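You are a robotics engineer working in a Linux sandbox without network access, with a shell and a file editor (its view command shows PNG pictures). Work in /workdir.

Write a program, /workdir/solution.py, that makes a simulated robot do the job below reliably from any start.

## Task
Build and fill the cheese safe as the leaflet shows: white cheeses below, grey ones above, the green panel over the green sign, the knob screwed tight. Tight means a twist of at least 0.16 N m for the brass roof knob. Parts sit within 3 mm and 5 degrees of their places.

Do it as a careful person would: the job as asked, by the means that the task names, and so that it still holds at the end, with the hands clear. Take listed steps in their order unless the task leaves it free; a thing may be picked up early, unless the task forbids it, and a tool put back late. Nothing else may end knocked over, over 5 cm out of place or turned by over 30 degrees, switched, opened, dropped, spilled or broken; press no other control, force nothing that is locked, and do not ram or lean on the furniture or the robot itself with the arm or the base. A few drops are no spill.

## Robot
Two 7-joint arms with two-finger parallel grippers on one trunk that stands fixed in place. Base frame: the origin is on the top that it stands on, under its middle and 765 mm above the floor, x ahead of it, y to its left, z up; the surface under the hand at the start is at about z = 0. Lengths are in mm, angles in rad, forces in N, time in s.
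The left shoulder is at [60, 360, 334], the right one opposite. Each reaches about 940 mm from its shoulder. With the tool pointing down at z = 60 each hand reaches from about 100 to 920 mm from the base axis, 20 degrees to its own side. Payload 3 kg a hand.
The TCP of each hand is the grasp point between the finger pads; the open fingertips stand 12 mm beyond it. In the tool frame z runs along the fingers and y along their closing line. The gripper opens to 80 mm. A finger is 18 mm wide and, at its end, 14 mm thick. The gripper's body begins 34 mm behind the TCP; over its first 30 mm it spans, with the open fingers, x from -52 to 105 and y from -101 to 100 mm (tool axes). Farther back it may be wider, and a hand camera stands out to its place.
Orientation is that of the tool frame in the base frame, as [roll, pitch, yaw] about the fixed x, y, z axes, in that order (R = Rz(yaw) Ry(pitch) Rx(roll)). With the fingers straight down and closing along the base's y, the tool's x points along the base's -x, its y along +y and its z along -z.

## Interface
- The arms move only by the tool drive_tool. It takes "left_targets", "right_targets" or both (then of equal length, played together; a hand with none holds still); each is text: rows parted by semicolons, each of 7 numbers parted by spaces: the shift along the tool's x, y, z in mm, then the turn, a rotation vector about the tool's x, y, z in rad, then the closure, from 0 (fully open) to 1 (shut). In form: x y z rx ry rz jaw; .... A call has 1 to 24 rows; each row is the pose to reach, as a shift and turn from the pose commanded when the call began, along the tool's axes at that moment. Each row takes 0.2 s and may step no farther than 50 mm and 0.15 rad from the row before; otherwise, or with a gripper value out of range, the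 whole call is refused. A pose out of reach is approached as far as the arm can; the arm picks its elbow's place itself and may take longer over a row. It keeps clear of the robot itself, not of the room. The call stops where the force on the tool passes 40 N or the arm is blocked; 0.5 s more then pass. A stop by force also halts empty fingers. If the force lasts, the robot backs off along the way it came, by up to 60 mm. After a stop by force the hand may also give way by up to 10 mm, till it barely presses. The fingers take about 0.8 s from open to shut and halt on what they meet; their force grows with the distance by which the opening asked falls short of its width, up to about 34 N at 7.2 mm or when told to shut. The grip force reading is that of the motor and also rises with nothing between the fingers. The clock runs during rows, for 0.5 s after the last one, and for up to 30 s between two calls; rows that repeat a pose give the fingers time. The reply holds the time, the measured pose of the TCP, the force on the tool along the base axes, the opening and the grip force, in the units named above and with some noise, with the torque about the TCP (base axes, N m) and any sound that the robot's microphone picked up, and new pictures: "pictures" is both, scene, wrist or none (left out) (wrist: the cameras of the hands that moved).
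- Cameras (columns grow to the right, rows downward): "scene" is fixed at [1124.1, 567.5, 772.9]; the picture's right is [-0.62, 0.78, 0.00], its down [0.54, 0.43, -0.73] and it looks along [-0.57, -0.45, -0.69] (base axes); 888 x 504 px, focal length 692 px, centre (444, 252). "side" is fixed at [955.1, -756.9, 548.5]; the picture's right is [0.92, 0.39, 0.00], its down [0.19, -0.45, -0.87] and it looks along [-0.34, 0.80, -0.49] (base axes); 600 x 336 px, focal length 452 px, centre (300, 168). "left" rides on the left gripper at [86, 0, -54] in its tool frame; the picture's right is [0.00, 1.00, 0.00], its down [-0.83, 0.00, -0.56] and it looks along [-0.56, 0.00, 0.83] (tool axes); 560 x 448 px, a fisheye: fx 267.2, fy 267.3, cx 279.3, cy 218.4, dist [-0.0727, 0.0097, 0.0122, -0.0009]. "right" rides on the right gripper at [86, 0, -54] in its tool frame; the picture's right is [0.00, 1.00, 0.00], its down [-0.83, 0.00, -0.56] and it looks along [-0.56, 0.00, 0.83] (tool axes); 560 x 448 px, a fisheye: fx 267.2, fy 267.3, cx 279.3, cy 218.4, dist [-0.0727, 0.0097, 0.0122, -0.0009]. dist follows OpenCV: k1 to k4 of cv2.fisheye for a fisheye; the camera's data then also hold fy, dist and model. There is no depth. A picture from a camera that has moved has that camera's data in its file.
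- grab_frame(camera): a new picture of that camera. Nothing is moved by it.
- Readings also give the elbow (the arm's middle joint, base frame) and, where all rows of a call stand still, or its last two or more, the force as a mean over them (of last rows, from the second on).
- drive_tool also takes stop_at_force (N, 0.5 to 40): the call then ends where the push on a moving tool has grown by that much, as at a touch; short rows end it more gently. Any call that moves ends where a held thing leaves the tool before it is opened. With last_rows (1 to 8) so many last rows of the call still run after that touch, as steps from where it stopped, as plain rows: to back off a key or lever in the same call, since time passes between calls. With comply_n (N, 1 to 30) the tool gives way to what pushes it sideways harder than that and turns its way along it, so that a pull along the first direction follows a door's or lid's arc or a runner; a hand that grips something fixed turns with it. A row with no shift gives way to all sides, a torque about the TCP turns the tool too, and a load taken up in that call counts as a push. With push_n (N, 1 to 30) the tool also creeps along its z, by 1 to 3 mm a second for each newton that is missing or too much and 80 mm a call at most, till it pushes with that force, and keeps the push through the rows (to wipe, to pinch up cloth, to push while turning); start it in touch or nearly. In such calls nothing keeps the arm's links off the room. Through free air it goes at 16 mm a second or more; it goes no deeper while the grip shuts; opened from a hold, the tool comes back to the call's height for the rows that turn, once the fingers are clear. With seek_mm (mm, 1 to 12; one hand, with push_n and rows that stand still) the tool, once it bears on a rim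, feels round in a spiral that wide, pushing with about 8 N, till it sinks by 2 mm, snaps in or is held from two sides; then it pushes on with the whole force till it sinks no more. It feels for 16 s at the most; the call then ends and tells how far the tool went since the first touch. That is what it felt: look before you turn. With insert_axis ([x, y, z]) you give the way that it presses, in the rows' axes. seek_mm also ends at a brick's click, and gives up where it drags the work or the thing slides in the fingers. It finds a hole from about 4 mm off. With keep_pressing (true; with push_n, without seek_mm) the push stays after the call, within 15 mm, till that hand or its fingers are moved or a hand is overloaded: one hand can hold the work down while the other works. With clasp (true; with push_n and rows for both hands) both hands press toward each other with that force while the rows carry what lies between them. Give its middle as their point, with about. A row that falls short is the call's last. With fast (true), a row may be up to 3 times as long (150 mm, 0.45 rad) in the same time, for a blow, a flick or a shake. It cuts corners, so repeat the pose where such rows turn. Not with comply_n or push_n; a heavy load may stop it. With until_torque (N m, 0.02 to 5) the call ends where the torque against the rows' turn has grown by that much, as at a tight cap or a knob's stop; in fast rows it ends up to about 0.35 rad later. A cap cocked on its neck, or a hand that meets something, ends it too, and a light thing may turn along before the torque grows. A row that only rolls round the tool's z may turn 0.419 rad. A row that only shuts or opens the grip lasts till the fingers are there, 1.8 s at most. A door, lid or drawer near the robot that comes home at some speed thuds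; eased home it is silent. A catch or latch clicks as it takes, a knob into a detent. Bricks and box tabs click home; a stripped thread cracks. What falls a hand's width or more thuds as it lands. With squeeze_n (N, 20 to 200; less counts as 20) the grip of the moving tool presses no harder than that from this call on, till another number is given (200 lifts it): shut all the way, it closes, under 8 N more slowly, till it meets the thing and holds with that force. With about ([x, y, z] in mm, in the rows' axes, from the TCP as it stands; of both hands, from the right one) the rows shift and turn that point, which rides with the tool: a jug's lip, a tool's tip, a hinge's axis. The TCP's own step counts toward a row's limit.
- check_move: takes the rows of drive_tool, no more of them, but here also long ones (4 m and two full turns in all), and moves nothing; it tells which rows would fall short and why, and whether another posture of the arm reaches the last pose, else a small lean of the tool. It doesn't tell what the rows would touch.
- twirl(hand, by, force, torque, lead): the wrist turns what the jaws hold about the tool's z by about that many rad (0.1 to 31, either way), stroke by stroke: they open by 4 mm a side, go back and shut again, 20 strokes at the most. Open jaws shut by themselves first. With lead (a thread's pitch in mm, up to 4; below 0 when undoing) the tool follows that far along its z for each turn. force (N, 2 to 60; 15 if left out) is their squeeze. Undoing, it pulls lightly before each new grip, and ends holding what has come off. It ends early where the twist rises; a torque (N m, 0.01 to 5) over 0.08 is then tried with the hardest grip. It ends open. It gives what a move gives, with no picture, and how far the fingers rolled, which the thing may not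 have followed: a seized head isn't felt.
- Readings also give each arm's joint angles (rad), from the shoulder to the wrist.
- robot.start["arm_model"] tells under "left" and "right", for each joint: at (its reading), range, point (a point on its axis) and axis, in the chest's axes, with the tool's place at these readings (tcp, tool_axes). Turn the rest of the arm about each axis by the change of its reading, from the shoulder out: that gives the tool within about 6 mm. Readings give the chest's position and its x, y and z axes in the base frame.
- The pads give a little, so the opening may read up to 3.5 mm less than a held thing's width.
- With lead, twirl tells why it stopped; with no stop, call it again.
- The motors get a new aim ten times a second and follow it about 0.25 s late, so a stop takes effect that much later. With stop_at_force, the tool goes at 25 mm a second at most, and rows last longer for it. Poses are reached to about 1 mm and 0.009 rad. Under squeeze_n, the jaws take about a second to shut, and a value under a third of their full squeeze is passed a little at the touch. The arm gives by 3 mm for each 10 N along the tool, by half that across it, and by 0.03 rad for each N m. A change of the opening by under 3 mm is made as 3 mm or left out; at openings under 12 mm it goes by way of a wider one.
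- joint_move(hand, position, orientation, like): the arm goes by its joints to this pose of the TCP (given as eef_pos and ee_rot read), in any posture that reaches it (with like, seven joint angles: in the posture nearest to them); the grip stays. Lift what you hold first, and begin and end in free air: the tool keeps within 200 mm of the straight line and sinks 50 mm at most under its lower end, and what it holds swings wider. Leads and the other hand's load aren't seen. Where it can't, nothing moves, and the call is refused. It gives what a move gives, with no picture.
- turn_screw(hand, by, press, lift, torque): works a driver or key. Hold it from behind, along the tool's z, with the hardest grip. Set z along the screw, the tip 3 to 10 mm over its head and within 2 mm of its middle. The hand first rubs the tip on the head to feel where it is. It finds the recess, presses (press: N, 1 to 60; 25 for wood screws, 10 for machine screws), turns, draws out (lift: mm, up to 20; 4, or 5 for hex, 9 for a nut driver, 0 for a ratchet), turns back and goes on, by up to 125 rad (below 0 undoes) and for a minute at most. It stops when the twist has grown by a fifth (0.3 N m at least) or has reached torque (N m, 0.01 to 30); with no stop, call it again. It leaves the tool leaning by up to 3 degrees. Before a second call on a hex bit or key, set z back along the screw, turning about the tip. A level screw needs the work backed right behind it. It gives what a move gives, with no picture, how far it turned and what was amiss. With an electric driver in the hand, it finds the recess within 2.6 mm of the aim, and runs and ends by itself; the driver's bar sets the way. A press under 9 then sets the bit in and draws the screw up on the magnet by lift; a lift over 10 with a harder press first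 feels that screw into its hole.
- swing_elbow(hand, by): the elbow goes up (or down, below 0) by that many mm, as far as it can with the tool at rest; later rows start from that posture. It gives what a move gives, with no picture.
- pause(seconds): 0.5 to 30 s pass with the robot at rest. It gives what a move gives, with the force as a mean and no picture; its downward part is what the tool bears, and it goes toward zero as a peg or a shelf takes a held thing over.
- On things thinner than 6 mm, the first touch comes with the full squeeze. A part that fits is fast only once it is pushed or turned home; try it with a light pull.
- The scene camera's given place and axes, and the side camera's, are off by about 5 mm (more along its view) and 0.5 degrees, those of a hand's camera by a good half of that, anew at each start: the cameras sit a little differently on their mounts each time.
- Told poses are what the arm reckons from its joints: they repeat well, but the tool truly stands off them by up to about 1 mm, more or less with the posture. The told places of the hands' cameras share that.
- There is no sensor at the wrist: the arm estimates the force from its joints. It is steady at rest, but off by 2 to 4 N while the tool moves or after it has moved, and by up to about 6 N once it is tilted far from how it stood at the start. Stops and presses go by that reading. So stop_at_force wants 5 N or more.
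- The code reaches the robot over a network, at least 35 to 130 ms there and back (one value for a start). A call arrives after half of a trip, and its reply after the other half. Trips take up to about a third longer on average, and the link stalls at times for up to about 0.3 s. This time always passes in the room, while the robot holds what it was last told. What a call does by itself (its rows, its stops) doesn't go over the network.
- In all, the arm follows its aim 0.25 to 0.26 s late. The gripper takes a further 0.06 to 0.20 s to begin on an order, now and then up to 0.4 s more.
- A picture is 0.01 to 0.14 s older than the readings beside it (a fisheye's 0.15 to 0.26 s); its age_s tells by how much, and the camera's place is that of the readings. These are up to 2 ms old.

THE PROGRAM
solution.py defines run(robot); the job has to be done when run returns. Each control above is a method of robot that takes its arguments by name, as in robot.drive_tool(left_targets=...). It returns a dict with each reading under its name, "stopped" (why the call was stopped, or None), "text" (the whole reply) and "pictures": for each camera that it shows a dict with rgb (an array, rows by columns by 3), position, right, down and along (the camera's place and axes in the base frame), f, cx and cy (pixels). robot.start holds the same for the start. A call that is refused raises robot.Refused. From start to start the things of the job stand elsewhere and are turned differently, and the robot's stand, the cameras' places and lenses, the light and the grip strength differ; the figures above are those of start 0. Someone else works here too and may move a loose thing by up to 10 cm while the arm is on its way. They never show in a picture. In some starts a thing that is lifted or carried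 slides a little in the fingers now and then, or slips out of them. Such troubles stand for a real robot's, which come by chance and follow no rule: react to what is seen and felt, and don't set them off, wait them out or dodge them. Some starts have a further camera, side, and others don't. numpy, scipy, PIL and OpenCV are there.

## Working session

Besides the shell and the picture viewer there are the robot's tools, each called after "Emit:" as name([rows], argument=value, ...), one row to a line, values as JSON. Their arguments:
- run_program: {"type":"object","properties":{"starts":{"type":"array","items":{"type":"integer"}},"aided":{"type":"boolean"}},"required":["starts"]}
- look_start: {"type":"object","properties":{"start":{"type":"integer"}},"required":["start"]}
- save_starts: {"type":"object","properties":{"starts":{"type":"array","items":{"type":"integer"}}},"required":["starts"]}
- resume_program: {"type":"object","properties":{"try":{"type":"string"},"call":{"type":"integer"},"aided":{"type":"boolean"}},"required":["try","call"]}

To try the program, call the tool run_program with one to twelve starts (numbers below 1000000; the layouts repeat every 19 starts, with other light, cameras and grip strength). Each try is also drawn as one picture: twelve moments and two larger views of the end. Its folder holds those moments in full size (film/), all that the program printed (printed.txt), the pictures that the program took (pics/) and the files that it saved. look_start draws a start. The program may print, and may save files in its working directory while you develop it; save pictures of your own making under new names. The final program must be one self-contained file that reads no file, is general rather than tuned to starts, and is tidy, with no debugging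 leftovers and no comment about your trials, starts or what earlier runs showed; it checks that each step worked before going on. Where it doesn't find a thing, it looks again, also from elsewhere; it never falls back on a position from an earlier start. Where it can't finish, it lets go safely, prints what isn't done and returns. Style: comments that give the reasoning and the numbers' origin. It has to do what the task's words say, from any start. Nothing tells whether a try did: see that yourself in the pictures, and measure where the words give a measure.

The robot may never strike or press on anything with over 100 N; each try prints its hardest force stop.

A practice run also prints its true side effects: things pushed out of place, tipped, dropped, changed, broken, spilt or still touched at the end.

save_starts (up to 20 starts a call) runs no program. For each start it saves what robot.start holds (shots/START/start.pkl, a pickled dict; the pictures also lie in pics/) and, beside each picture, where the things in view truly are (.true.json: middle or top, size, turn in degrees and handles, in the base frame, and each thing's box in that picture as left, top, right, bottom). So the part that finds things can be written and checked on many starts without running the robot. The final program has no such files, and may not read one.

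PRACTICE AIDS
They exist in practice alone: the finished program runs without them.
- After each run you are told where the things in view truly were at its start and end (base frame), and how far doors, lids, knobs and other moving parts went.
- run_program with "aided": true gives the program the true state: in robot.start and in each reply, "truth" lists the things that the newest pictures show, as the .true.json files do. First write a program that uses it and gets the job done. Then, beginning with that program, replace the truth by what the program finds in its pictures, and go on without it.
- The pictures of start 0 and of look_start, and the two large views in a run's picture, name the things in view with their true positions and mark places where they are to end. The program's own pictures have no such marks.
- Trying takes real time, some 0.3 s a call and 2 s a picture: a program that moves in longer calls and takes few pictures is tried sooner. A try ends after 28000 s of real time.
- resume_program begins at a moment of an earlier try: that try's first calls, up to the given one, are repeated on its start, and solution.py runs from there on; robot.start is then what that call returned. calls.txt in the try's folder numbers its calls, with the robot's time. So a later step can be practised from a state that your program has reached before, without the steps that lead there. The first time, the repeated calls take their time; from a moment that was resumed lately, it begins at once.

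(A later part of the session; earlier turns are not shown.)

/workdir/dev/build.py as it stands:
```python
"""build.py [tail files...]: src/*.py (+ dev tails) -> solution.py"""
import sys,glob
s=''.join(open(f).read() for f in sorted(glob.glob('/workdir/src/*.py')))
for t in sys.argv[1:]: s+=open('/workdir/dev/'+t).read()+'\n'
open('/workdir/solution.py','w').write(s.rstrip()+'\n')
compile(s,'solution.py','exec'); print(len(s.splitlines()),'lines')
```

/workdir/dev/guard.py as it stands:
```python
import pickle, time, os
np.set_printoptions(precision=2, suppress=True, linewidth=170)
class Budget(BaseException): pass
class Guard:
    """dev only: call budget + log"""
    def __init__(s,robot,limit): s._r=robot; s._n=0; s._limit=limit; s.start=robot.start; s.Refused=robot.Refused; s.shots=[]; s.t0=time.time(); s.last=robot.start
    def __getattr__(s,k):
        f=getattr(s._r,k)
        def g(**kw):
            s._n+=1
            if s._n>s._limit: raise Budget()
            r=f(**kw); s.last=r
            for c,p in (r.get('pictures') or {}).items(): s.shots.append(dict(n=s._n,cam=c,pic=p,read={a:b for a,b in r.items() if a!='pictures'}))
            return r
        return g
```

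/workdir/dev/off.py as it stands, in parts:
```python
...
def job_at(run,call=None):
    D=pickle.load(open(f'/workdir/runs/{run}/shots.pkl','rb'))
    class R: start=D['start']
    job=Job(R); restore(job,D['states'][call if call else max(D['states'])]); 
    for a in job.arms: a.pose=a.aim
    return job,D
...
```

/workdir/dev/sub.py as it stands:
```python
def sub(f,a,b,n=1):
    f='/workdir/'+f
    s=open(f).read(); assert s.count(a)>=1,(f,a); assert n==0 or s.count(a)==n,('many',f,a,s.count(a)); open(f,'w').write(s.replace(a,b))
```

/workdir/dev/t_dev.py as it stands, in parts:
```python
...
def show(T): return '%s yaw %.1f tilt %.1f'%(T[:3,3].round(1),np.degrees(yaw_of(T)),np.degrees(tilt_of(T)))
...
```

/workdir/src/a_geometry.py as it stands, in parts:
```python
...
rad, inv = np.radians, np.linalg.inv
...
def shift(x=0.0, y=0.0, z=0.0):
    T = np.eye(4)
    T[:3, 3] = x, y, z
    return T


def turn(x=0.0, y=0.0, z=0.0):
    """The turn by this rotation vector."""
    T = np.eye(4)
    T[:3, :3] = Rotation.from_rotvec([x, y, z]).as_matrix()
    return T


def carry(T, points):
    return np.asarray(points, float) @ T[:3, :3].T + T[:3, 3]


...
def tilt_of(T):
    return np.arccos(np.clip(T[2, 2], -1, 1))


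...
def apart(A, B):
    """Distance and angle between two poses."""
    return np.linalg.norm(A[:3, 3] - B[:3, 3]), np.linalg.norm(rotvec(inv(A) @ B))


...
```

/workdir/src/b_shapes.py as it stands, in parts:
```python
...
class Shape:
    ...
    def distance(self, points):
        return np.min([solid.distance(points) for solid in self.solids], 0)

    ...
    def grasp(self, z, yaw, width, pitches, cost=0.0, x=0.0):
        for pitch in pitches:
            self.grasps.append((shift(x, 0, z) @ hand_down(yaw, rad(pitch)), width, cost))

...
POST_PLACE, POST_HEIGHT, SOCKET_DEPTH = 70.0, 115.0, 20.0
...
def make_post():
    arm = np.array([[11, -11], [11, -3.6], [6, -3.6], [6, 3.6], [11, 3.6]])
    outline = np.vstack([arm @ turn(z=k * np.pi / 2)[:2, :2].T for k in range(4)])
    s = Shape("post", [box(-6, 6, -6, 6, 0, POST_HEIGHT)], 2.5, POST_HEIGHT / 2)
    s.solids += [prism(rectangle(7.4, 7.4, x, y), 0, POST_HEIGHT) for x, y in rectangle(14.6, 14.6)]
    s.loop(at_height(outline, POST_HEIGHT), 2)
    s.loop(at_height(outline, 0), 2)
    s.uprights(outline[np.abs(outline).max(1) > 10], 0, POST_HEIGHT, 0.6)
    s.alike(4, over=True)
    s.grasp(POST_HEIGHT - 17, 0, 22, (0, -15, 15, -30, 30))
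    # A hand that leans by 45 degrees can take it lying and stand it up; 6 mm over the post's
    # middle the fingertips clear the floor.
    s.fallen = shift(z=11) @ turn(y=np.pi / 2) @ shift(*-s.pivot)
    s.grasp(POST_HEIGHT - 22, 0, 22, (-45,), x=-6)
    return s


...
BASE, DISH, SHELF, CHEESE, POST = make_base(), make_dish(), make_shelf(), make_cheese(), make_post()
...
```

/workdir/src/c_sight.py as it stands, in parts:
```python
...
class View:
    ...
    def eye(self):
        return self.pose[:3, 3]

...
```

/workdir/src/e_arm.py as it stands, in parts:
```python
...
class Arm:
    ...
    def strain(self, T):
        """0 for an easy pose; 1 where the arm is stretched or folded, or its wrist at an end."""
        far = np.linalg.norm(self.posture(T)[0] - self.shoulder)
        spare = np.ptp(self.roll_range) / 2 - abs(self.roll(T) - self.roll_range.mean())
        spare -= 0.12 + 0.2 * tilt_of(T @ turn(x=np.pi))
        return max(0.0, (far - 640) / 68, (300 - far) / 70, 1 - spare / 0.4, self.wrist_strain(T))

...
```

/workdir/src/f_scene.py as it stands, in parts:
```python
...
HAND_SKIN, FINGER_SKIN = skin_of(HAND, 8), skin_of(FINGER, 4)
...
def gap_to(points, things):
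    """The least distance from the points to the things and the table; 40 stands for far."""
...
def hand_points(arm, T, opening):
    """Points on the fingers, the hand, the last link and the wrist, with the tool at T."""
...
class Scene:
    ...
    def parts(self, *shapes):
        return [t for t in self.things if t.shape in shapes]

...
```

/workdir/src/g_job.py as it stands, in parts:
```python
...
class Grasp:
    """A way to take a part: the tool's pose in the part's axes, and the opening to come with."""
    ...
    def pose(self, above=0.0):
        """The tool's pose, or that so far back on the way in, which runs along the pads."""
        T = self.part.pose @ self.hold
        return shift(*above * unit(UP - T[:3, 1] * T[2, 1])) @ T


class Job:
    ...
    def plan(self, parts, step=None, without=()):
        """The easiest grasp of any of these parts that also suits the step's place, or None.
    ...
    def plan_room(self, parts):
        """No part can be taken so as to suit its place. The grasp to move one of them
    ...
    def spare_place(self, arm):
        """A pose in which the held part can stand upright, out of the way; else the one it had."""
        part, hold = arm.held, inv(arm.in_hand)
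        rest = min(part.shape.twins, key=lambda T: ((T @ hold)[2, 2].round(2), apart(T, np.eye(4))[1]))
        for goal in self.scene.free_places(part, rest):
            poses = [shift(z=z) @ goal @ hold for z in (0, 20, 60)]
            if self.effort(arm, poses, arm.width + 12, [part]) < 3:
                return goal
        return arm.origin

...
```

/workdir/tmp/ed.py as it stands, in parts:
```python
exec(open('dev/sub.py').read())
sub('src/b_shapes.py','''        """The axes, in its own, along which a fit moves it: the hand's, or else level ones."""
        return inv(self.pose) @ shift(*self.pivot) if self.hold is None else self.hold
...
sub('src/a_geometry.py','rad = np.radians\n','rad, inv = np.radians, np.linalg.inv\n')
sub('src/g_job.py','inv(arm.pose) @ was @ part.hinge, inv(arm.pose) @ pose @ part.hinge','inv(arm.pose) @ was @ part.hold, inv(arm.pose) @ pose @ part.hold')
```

```bash
cd /workdir && cat > tmp/e.py <<'E'
exec(open('dev/sub.py').read())
sub('src/b_shapes.py','''    # A hand that leans by 45 degrees can take it lying and stand it up; 6 mm over the post's
    # middle the fingertips clear the floor.
    s.fallen = shift(z=11) @ turn(y=np.pi / 2) @ shift(*-s.pivot)
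    s.grasp(POST_HEIGHT - 22, 0, 22, (-45,), x=-6)
''','''    # A hand that leans by 45 degrees can take it lying and stand it up; 7 mm over the post's
    # middle the fingertips clear the floor.
    s.fallen = shift(z=11) @ turn(y=np.pi / 2) @ shift(*-s.pivot)
    for z in (POST_HEIGHT - 14, POST_HEIGHT - 26, POST_HEIGHT - 36):
        s.grasp(z, 0, 22, (-45,), x=-7)
''')
E
python tmp/e.py; python dev/build.py guard.py t_dev.py; cat > tmp/a1.py <<'E'
exec(open('/workdir/dev/off.py').read())
job,D=job_at('030_start42',252)
post=[t for t in job.scene.parts(POST) if tilt_of(t.pose)>1 and tilt_of(t.pose)<2]
step=job.steps[9]
for part in post:
  for arm in job.arms:
    for (kind,(hold,width,cost)),twin in itertools.product(enumerate(part.shape.grasps),part.shape.twins):
        g=Grasp(arm,part,twin@hold,width,width+16); T=g.pose()
        if T[2,2]<-0.6 and arm.strain(T)<1:
            things=[t for t in job.scene.things if t is not part]
            gaps={t.name:round(float(min(gap_to(hand_points(arm,g.pose(z),g.opening)+[0,0,0],[t]) for z in (0,15,35,60,90))),1) for t in things}
            own=POST.distance(carry(inv(part.pose)@T,HAND_SKIN)).min()
            print(arm.name,kind,show(T),'strain %.2f'%arm.strain(T),{k:v for k,v in gaps.items() if v<2},'own %.1f'%own)
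print(job.plan(post,step), job.plan_room(post))
E
python tmp/a1.py
```

```text
1910 lines
left 5 [490.1 196.8  18. ] yaw 28.8 tilt 135.0 strain 0.00 {'rack': -2.4} own 17.5
left 5 [413.8 154.9  18. ] yaw -151.2 tilt 135.0 strain 0.40 {'leaflet': -3.0} own 17.5
left 6 [479.6 191.   18. ] yaw 28.8 tilt 135.0 strain 0.00 {'rack': -2.4} own 10.8
left 6 [424.4 160.6  18. ] yaw -151.2 tilt 135.0 strain 0.42 {'leaflet': -3.0} own 10.8
left 7 [470.8 186.2  18. ] yaw 28.8 tilt 135.0 strain 0.00 {'rack': -1.6} own 7.3
left 7 [433.1 165.5  18. ] yaw -151.2 tilt 135.0 strain 0.43 {'leaflet': -3.0} own 7.3
right 5 [413.8 154.9  18. ] yaw -151.2 tilt 135.0 strain 0.65 {'leaflet': -3.0} own 17.5
right 6 [424.4 160.6  18. ] yaw -151.2 tilt 135.0 strain 0.63 {'leaflet': -3.0} own 10.8
right 7 [433.1 165.5  18. ] yaw -151.2 tilt 135.0 strain 0.61 {'leaflet': -3.0} own 7.3
None None
```

```bash
cd /workdir && cat src/c_sight.py src/d_search.py
```

```text
# ---------------------------------------------------------------- pictures

class View:
    """One picture with its camera's pose and what stood in the way when it was taken."""

    def __init__(self, picture, name, pose):
        self.name, self.pose = name, pose
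        self.focus = np.array([picture["f"], picture.get("fy", picture["f"])])
        self.centre = np.array([picture["cx"], picture["cy"]])
        self.dist = picture["dist"] if picture.get("model") == "fisheye" else None
        self.rgb = np.asarray(picture["rgb"], np.float32)
        # Brightness and two colour differences: wood on wood differs in any of them.
        mix = np.array([[0.3, 0.55, 0.15], [0.6, -0.6, 0.0], [0.2, 0.2, -0.4]], np.float32)
        self.image = cv2.GaussianBlur(self.rgb @ mix.T, (0, 0), 0.6)
        self.blockers, self.edgels = [], None

    @property
    def eye(self):
        return self.pose[:3, 3]

    def project(self, points):
        """Pixels of base-frame points, and which of them lie in the picture."""
        c = (points - self.eye) @ self.pose[:3, :3]
        r = np.hypot(c[..., 0], c[..., 1]) + 1e-9
        angle = np.arctan2(r, c[..., 2])
        if self.dist is None:
            out = np.tan(np.minimum(angle, 1.4))
        else:
            out = angle * np.polyval(list(self.dist[::-1]) + [1.0], angle * angle)
        uv = self.centre + self.focus * c[..., :2] * (out / r)[..., None]
        size = np.array(self.rgb.shape[1::-1])
        # The fisheye's picture is a disc that ends a little beyond 1.08 rad.
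        return uv, (angle < 1.06) & (uv > 5).all(-1) & (uv < size - 6).all(-1)

    def rays(self, uv):
        """Base-frame directions of pixels."""
        flat = (uv - self.centre) / self.focus
        out = np.linalg.norm(flat, axis=-1, keepdims=True) + 1e-9
        angle = np.arctan(out)
        if self.dist is not None:
            for _ in range(10):
                angle = out / np.polyval(list(self.dist[::-1]) + [1.0], np.minimum(angle * angle, 2))
        return np.concatenate([np.sin(angle) * flat / out, np.cos(angle)], -1) @ self.pose[:3, :3].T

    def sample(self, image, uv):
        uv = uv.astype(np.float32)
        flat = uv.reshape(len(uv), -1, 2)
        out = cv2.remap(image, flat, None, cv2.INTER_CUBIC, borderMode=cv2.BORDER_REPLICATE)
        return out.reshape(uv.shape[:-1] + image.shape[2:])

    def clear(self, points, things=(), own=None):
        """Which points no hand and none of the things hides.

        Other things are taken a little too large, so that their outlines are not mistaken
        for the point's edge; the point's own thing too small, so that its skin counts as seen.
        """
        free = np.ones(len(points), bool)
        if not len(points):
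            return free
        middle = points.mean(0)
        spread = np.linalg.norm(points - middle, axis=1).max()
        bodies = [(solids, T, 2.0) for solids, T in self.blockers]
        bodies += [(t.shape.solids, t.pose, -0.25 if t is own else 0.3) for t in things]
        for solids, T, grow in bodies:
            back = inv(T)
            local, eye, mid = carry(back, points), carry(back, self.eye), carry(back, middle)
            line = eye - mid
            for solid in solids:
                share = np.clip((solid.middle - mid) @ line / (line @ line), 0, 1)
                miss = np.linalg.norm(mid + share * line - solid.middle)
                if miss < solid.radius + spread + 3:
                    free &= ~solid.blocks(local, eye, grow)
        return free


class Trace:
    """The edges that a picture shows near those of one thing, point by point."""

    def __init__(self, view, thing, things, reach):
        self.view, self.thing = view, thing
        shape, eye = thing.shape, carry(inv(thing.pose), view.eye)
        local, tangents, weight = shape.edges_from(eye)
        points = carry(thing.pose, local)
        uv, keep = view.project(points)
        keep[keep] = view.clear(points[keep], things, thing)
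        # An edge seen along one of its own faces only doubles the outline before it.
        keep[keep] = shape.distance(local[keep] + 15 * unit(eye - local[keep])) > 0.4
        step = view.project(points + tangents @ thing.pose[:3, :3].T * 0.5)[0] - uv
        # An edge counts by its length in the picture: 3 px make a full measurement.
        length = np.linalg.norm(step, axis=1) * 2 * shape.gap
        keep &= length > 0.7
        self.local, self.uv = local[keep], uv[keep]
        self.weight = weight[keep] * np.minimum(length[keep] / 3, 1)
        along = unit(step[keep])
        self.normal = along[:, ::-1] * [1, -1]
        if not keep.any():
            return
        self.offsets = np.arange(-reach, reach + 0.1, 0.5)
        wide = np.array([-1, 0, 1]) * np.clip(length[keep] / 3, 0.6, 2.5)[:, None]
        grid = (self.uv[:, None, None] + self.offsets[None, :, None, None] * self.normal[:, None, None]
                + wide[:, None, :, None] * along[:, None, None])
        profile = view.sample(view.image, grid).mean(2)
        slope = np.linalg.norm(profile[:, 2:] - profile[:, :-2], axis=2)
        before, here, after = slope[:, :-2], slope[:, 1:-1], slope[:, 2:]
        peak = (here > before) & (here >= after)
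        self.places = self.offsets[2:-2] + 0.25 * (before - after) / np.minimum(
            before - 2 * here + after, -1e-6) * peak
        # Grain and noise make about 3 grey levels a pixel, true edges 6 and more. The halo
        # beside a sharpened edge is told from it by being much the weaker of the two.
        strongest = cv2.dilate(here, np.ones((1, 11), np.uint8))
        self.strength = peak * here ** 2 / (here ** 2 + 5.0 ** 2) * (here / (strongest + 1e-6)) ** 1.5

    def pull(self, sigma):
        """For each point: the way to its edge in px, the trust in it, and the point itself."""
        points = carry(self.thing.pose, self.local)
        uv = self.view.project(points)[0]
        way = self.places - ((uv - self.uv) * self.normal).sum(1)[:, None]
        like = self.strength * np.exp(-0.5 * (way / sigma) ** 2)
        total = like.sum(1)
        return (like * way).sum(1) / (total + 1e-9), total, points, uv

    def gradient(self, points, uv):
        """Pixels across the edge for each mm that a point moves along the base's axes."""
        moved = self.view.project(points[None] + np.eye(3)[:, None] * 0.1)[0]
        return ((moved - uv) * self.normal).sum(2).T / 0.1


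def support(views, thing, things):
    """The share of a thing's visible edges that the pictures confirm, and their amount."""
    found = amount = 0.0
    for view in views:
        trace = Trace(view, thing, things, 4)
        if len(trace.local):
            found += trace.pull(0.9)[1].clip(0, 1) @ trace.weight
            amount += trace.weight.sum()
    return found / (amount + 3), amount


def fit(views, slack, things, sigmas=(3, 2, 1.2, 0.8), mounts=None, riders=()):
    """Move things till their edges lie on the pictures' edges.

    slack: {thing: how far it may be off, in mm and rad along its hinge's six axes}.
    riders: things that keep their seats on the first of these. mounts: {camera name: its
    mount's error}, which is then fitted too. Every edge point is drawn to the picture's
    edges within sigma pixels; sigma shrinks from round to round, so that a rough pose ends
    on the nearest true edges.
    """
    names = sorted(mounts or ())
    items = list(slack) + names
    block = {item: slice(6 * k, 6 * k + 6) for k, item in enumerate(items)}
    stiff = 1 / np.concatenate(list(slack.values()) + [MOUNT_LEEWAY] * len(names)) ** 2
    moved = np.zeros(6 * len(items))

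    def columns(T, points, gradient):
        return np.c_[gradient @ T[:3, :3], np.cross(points - T[:3, 3], gradient) @ T[:3, :3]]

    for sigma in sigmas:
        traces = [Trace(v, t, things, np.ceil(2.5 * sigma + 2)) for v in views for t in [*slack, *riders]]
        traces = [t for t in traces if len(t.local)]
        for _ in range(4):
            normal, right = np.diag(stiff), -stiff * moved
            for trace in traces:
                view, thing = trace.view, trace.thing if trace.thing in slack else items[0]
                way, total, points, uv = trace.pull(sigma)
                gradient = trace.gradient(points, uv)
                rows = np.zeros((len(way), len(moved)))
                rows[:, block[thing]] = columns(thing.hinge, points, gradient)
                if view.name in block:
                    rows[:, block[view.name]] = -columns(view.pose, points, gradient)
                # Neighbouring points err alike, so each counts as less sure than it is.
                weight = trace.weight * total / (total + 0.15) / max(sigma, 1.0) ** 2
                normal += rows.T @ (rows * weight[:, None])
                right += rows.T @ (way * weight)
            step = np.linalg.solve(normal, right)
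            moved += step
            for thing in slack:
                s = step[block[thing]]
                thing.pose = thing.hinge @ shift(*s[:3]) @ turn(*s[3:]) @ inv(thing.hinge) @ thing.pose
            for rider in riders:
                rider.pose = items[0].pose @ rider.seat
            for name in names:
                change = shift(*step[block[name]][:3]) @ turn(*step[block[name]][3:])
                mounts[name] = mounts[name] @ change
                for view in views:
                    if view.name == name:
                        view.pose = view.pose @ change


# ---------------------------------------------------------------- finding things

def edgels(view):
    """The picture's thin edges: where their rays meet a plane 1 mm under the camera, which
    way they would run if they were level (the same at every height), and how clear they are."""
    if view.edgels is None:
        dx, dy = (cv2.Scharr(view.image, cv2.CV_32F, *d) / 32 for d in ((1, 0), (0, 1)))
        xx, xy, yy = (cv2.GaussianBlur((a * b).sum(2), (0, 0), 0.7) for a, b in ((dx, dx), (dx, dy), (dy, dy)))
        across = np.arctan2(2 * xy, xx - yy) / 2
        normal = np.stack([np.cos(across), np.sin(across)], -1)
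        size = np.sqrt(np.hypot(xx - yy, 2 * xy))
        uv = np.stack(np.meshgrid(*map(np.arange, size.shape[::-1])), -1).astype(np.float32)
        ridge = (size > 2.5) & (size >= view.sample(size, uv + normal)) & (size >= view.sample(size, uv - normal))
        uv, along, size = uv[ridge], normal[ridge][:, ::-1] * [1, -1], size[ridge]
        first, second = view.rays(uv), view.rays(uv + along)
        down = np.maximum(first[:, 2], second[:, 2]) < -0.3
        first, second = (r[down, :2] / -r[down, 2:] for r in (first, second))
        way = np.arctan2(*(second - first).T[::-1])
        view.edgels = first, way, size[down] ** 2 / (size[down] ** 2 + 5.0 ** 2)
    return view.edgels


class Chart:
    """Maps of a piece of the table, one for each height and edge direction, from all views."""

    CELL, WAYS = 2.0, 12

    def __init__(self, views, low, high, things=()):
        self.views, self.things, self.low = views, things, np.array(low, float)
        self.size = tuple(((np.array(high) - low) / self.CELL).astype(int)[::-1])
        self.levels = {}

    def level(self, z):
        if z not in self.levels:
            rows, columns = self.size
            total, weight = np.zeros((self.WAYS,) + self.size, np.float32), np.full(self.size, 0.05, np.float32)
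            xs, ys = (self.low[k] + (np.arange(n // 5) + 0.5) * n / (n // 5) * self.CELL
                      for k, n in enumerate((columns, rows)))
            spots = at_height(np.stack(np.meshgrid(xs, ys), -1).reshape(-1, 2), z)
            for view in self.views:
                seen = view.project(spots)[1]
                seen[seen] = view.clear(spots[seen], self.things)
                if not seen.any() or view.eye[2] < z + 30:
                    continue
                # A near and steep view shows more than a far and flat one.
                far = np.linalg.norm(spots - view.eye, axis=1)
                worth = seen * np.minimum(1, 350 / far) ** 2 * ((view.eye[2] - z) / far) ** 2
                worth = cv2.resize(worth.reshape(len(ys), len(xs)).astype(np.float32), (columns, rows))
                total += worth * self.edge_maps(view, z)
                weight += worth
            self.levels[z] = total / weight
        return self.levels[z]

    def edge_maps(self, view, z):
        flat, way, strength = edgels(view)
        column, row = np.round((view.eye[:2] + flat * (view.eye[2] - z) - self.low) / self.CELL).astype(int).T
        keep = (row >= 0) & (row < self.size[0]) & (column >= 0) & (column < self.size[1])
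        maps = np.zeros((self.WAYS,) + self.size, np.float32)
        place = way[keep] / np.pi * self.WAYS
        for step in (-1, 0, 1):
            share = np.exp(-0.5 * ((np.round(place) + step - place) / 0.8) ** 2)
            np.maximum.at(maps, ((np.round(place).astype(int) + step) % self.WAYS, row[keep], column[keep]),
                          (share * strength[keep]).astype(np.float32))
        for plane in maps:
            plane[:] = cv2.GaussianBlur(cv2.dilate(plane, np.ones((3, 3), np.uint8)), (0, 0), 0.8)
            # Where there are edges everywhere, as on gauze or print, one more says little.
            plane -= 0.7 * cv2.blur(plane, (13, 13))
        return maps

    def candidates(self, shape, rest, floor, count):
        """The best poses (score, pose) of a shape that lies in the pose rest on this floor."""
        points, ways, weights = level_edges(shape, rest)
        turns = sum(np.allclose((rest @ T @ inv(rest))[:3, 2], UP, atol=1e-6) for T in shape.twins)
        radius = np.linalg.norm(points[:, :2], axis=1).max()
        yaws = np.arange(0, 2 * np.pi / turns, min(5 / radius, 0.2)) if turns < 12 else [0.0]
        pad = int(radius / self.CELL) + 2
        heights = (np.round((points[:, 2] + floor) / 3) * 3).astype(int)
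        maps = {z: np.pad(self.level(z), ((0, 0), (pad, pad), (pad, pad))) for z in set(heights)}
        rows, columns = self.size
        best, best_yaw = np.full(self.size, -1, np.float32), np.zeros(self.size)
        for yaw in yaws:
            cells = np.round(carry(turn(z=yaw), points)[:, :2] / self.CELL).astype(int) + pad
            planes = np.round((ways + yaw) / np.pi * self.WAYS).astype(int) % self.WAYS
            score = np.zeros(self.size, np.float32)
            for (u, v), z, plane, weight in zip(cells, heights, planes, weights):
                cv2.scaleAdd(maps[z][plane, v:v + rows, u:u + columns], weight, score, score)
            best_yaw[score > best] = yaw
            best = np.maximum(best, score)
        row, column = np.nonzero(best == cv2.dilate(best, np.ones((9, 9), np.uint8)))
        order = np.argsort(-best[row, column])[:count]
        return [(best[r, c], shift(*(self.low + self.CELL * np.array([c, r])), floor) @ turn(z=best_yaw[r, c]) @ rest)
                for r, c in zip(row[order], column[order])]


def level_edges(shape, rest):
    """Up to 120 points on the level edges that show from most sides above."""
    local, tangents, weights = shape.edges_from(carry(inv(rest), 1000 * UP))
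    points, tangents = carry(rest, local), tangents @ rest[:3, :3].T
    seen = np.zeros(len(points))
    for eye in carry(inv(rest), at_height(polygon(200, 6, phase=0.3), 500)):
        seen += ~np.any([solid.blocks(local, eye, -0.25) for solid in shape.solids], 0)
    keep = np.nonzero((seen >= 5) & (np.abs(tangents[:, 2]) < 0.05))[0]
    keep = keep[np.unique(np.linspace(0, len(keep) - 1, 120).astype(int))]
    return points[keep], np.arctan2(tangents[keep, 1], tangents[keep, 0]), weights[keep] / weights[keep].sum()


def best_views(views, thing, things, count=4):
    """The views that show most of a thing."""
    amounts = np.array([Trace(view, thing, things, 1).weight.sum() for view in views])
    return [views[k] for k in np.argsort(-amounts)[:count] if amounts[k] > 0.2 * amounts.max()]


def colour(views, thing, spots, things):
    """The logarithm of red, green and blue at these spots of a thing: the middle one of all."""
    points, found = carry(thing.pose, spots), []
    for view in views:
        uv, seen = view.project(points)
        seen &= view.clear(points, things, thing)
        if seen.sum() > 2:
            found.append(np.log(view.sample(view.rgb, uv[seen]).clip(4)))
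    return np.median(np.vstack(found), 0) if found else np.full(3, np.nan)
```

```bash
cd /workdir && cat > tmp/e.py <<'E'
exec(open('dev/sub.py').read())
sub('src/b_shapes.py','''    # A hand that leans by 45 degrees can take it lying and stand it up; 7 mm over the post's
    # middle the fingertips clear the floor.
    s.fallen = shift(z=11) @ turn(y=np.pi / 2) @ shift(*-s.pivot)
    for z in (POST_HEIGHT - 14, POST_HEIGHT - 26, POST_HEIGHT - 36):
        s.grasp(z, 0, 22, (-45,), x=-7)
''','''    # A hand that leans by 45 degrees can take it lying and stand it up; 7 mm over the post's
    # middle the fingertips clear the floor. Where there is no room to lean, it is moved lying.
    s.fallen = shift(z=11) @ turn(y=np.pi / 2) @ shift(*-s.pivot)
    s.grasp(POST_HEIGHT - 22, 0, 22, (-45,), x=-7)
    s.grasp(POST_HEIGHT / 2, 0, 22, (-90,), cost=25, x=-5)
''')
sub('src/g_job.py','''        """A pose in which the held part can stand upright, out of the way; else the one it had."""
        part, hold = arm.held, inv(arm.in_hand)
        rest = min(part.shape.twins, key=lambda T: ((T @ hold)[2, 2].round(2), apart(T, np.eye(4))[1]))
''','''        """A pose in which the held part can rest out of the way, upright if the hold allows it;
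        else the one it had."""
        part, hold = arm.held, inv(arm.in_hand)
        rest = min(part.shape.twins, key=lambda T: ((T @ hold)[2, 2].round(2), apart(T, np.eye(4))[1]))
        if (rest @ hold)[2, 2] > -0.4:
            rest = min((part.shape.fallen @ T for T in part.shape.twins), key=lambda T: (T @ hold)[2, 2])
''')
E
python tmp/e.py; python dev/build.py guard.py t_dev.py; cat > tmp/a1.py <<'E'
exec(open('/workdir/dev/off.py').read())
job,D=job_at('030_start42',252)
post=[t for t in job.scene.parts(POST) if tilt_of(t.pose)>1 and tilt_of(t.pose)<2]
step=job.steps[9]
for k in range(3):
    g=job.plan(post,step)
    if g: print('direct'); break
    t0=time.time(); g=job.plan_room(post)
    a=g.arm; a.held,a.in_hand,a.width,a.aim,a.origin=g.part,inv(g.hold),g.width,g.pose(),g.part.pose
    goal=job.spare_place(a); print(show(goal),time.time()-t0); g.part.pose=goal; a.held=None
E
python tmp/a1.py
```

```text
1913 lines
plan post None right [401.6 148.1  11. ] yaw 28.8 tilt 90.0 hand 6. ] yaw 28.8 tilt 0.0 open 38 cost 30.9
[397.2  86.2  11. ] yaw 60.0 tilt 90.0 0.38526010513305664
plan post None left [397.2  86.2  11. ] yaw 60.0 tilt 90.0 hand . ] yaw 60.0 tilt 45.0 open 38 cost 7.6
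[426. 136.   0.] yaw 180.0 tilt 0.0 0.1549673080444336
plan post for seat left [426. 136.   0.] yaw 180.0 tilt 0.0 hand 8.] yaw -90.0 tilt 0.0 open 38 cost 0.2
direct
```

```bash
cd /workdir && echo '{"steps":10,"resume":["030_start42",252],"budget":400}' > tmp/cfg.json && tail -3 runs/030_start42/calls.txt | cut -c1-150
```

```text
328 695.8 s drive_tool
329 699.1 s drive_tool
330 700.1 s drive_tool
```

Emit:
resume_program(try="030_start42", call=252)

```text
start 42: the program ran to its end; ended at 705 s after 77 calls; force stops 0; side effects: none; picture: runs/031_start42/film.png
truly, at the start (base frame, mm): cheese safe base middle [641.0, 9.0, 14.0], turned 87.0 degrees; goat cheese dish middle [674.0, -198.0, 26.0], turned 89.0 degrees; cheese safe shelf middle [653.0, -337.0, 48.0], turned 89.0 degrees; white goat cheese middle [732.0, 444.0, 19.0], turned -92.0 degrees; white goat cheese middle [504.0, 241.0, 19.0], turned 101.0 degrees; ash goat cheese middle [604.0, 246.0, 19.0], turned 89.0 degrees; ash goat cheese middle [392.0, 410.0, 16.0], turned -144.0 degrees; grooved corner post middle [685.0, 304.0, 66.0], turned 89.0 degrees; grooved corner post middle [605.0, 306.0, 66.0], turned 89.0 degrees; grooved corner post middle [525.0, 308.0, 66.0], turned 89.0 degrees; grooved corner post middle [445.0, 309.0, 66.0], turned 89.0 degrees; plain gauze panel middle [447.0, 413.0, 55.0], turned 89.0 degrees; plain gauze panel middle [527.0, 412.0, 55.0], turned 89.0 degrees; plain gauze panel middle [687.0, 408.0, 55.0], turned 89.0 degrees; green gauze panel middle [607.0, 410.0, 55.0], turned 89.0 degrees; cheese safe roof middle [438.0, -299.0, 36.0], turned 6.0 degrees
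truly, at the end (base frame, mm): cheese safe base middle [640.0, 9.0, 14.0], turned 87.0 degrees; goat cheese dish middle [641.0, 8.0, 41.0], turned 87.0 degrees; cheese safe shelf middle [641.0, 9.0, 63.0], turned 87.0 degrees; white goat cheese middle [639.0, -22.0, 42.0], turned 175.0 degrees; white goat cheese middle [642.0, 39.0, 42.0], turned -29.0 degrees; ash goat cheese middle [639.0, -22.0, 85.0], turned -95.0 degrees; ash goat cheese middle [392.0, 410.0, 16.0], turned -144.0 degrees; grooved corner post middle [714.0, 75.0, 66.0], turned 87.0 degrees; grooved corner post middle [574.0, 82.0, 66.0], turned 87.0 degrees; grooved corner post middle [707.0, -65.0, 66.0], turned -3.0 degrees; grooved corner post middle [567.0, -58.0, 66.0], turned -93.0 degrees; plain gauze panel middle [447.0, 413.0, 55.0], turned 89.0 degrees; plain gauze panel middle [527.0, 412.0, 55.0], turned 89.0 degrees; plain gauze panel middle [687.0, 408.0, 55.0], turned 89.0 degrees; green gauze panel middle [607.0, 410.0, 55.0], turned 89.0 degrees; cheese safe roof middle [438.0, -299.0, 36.0], turned 6.0 degrees
done 10/16 real 191 calls 329 []
```

```bash
cd /workdir && echo '{"steps":99}' > tmp/cfg.json && cp -r src tmp/src_v4 && python dev/build.py guard.py t_dev.py
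```

```text
1913 lines
```

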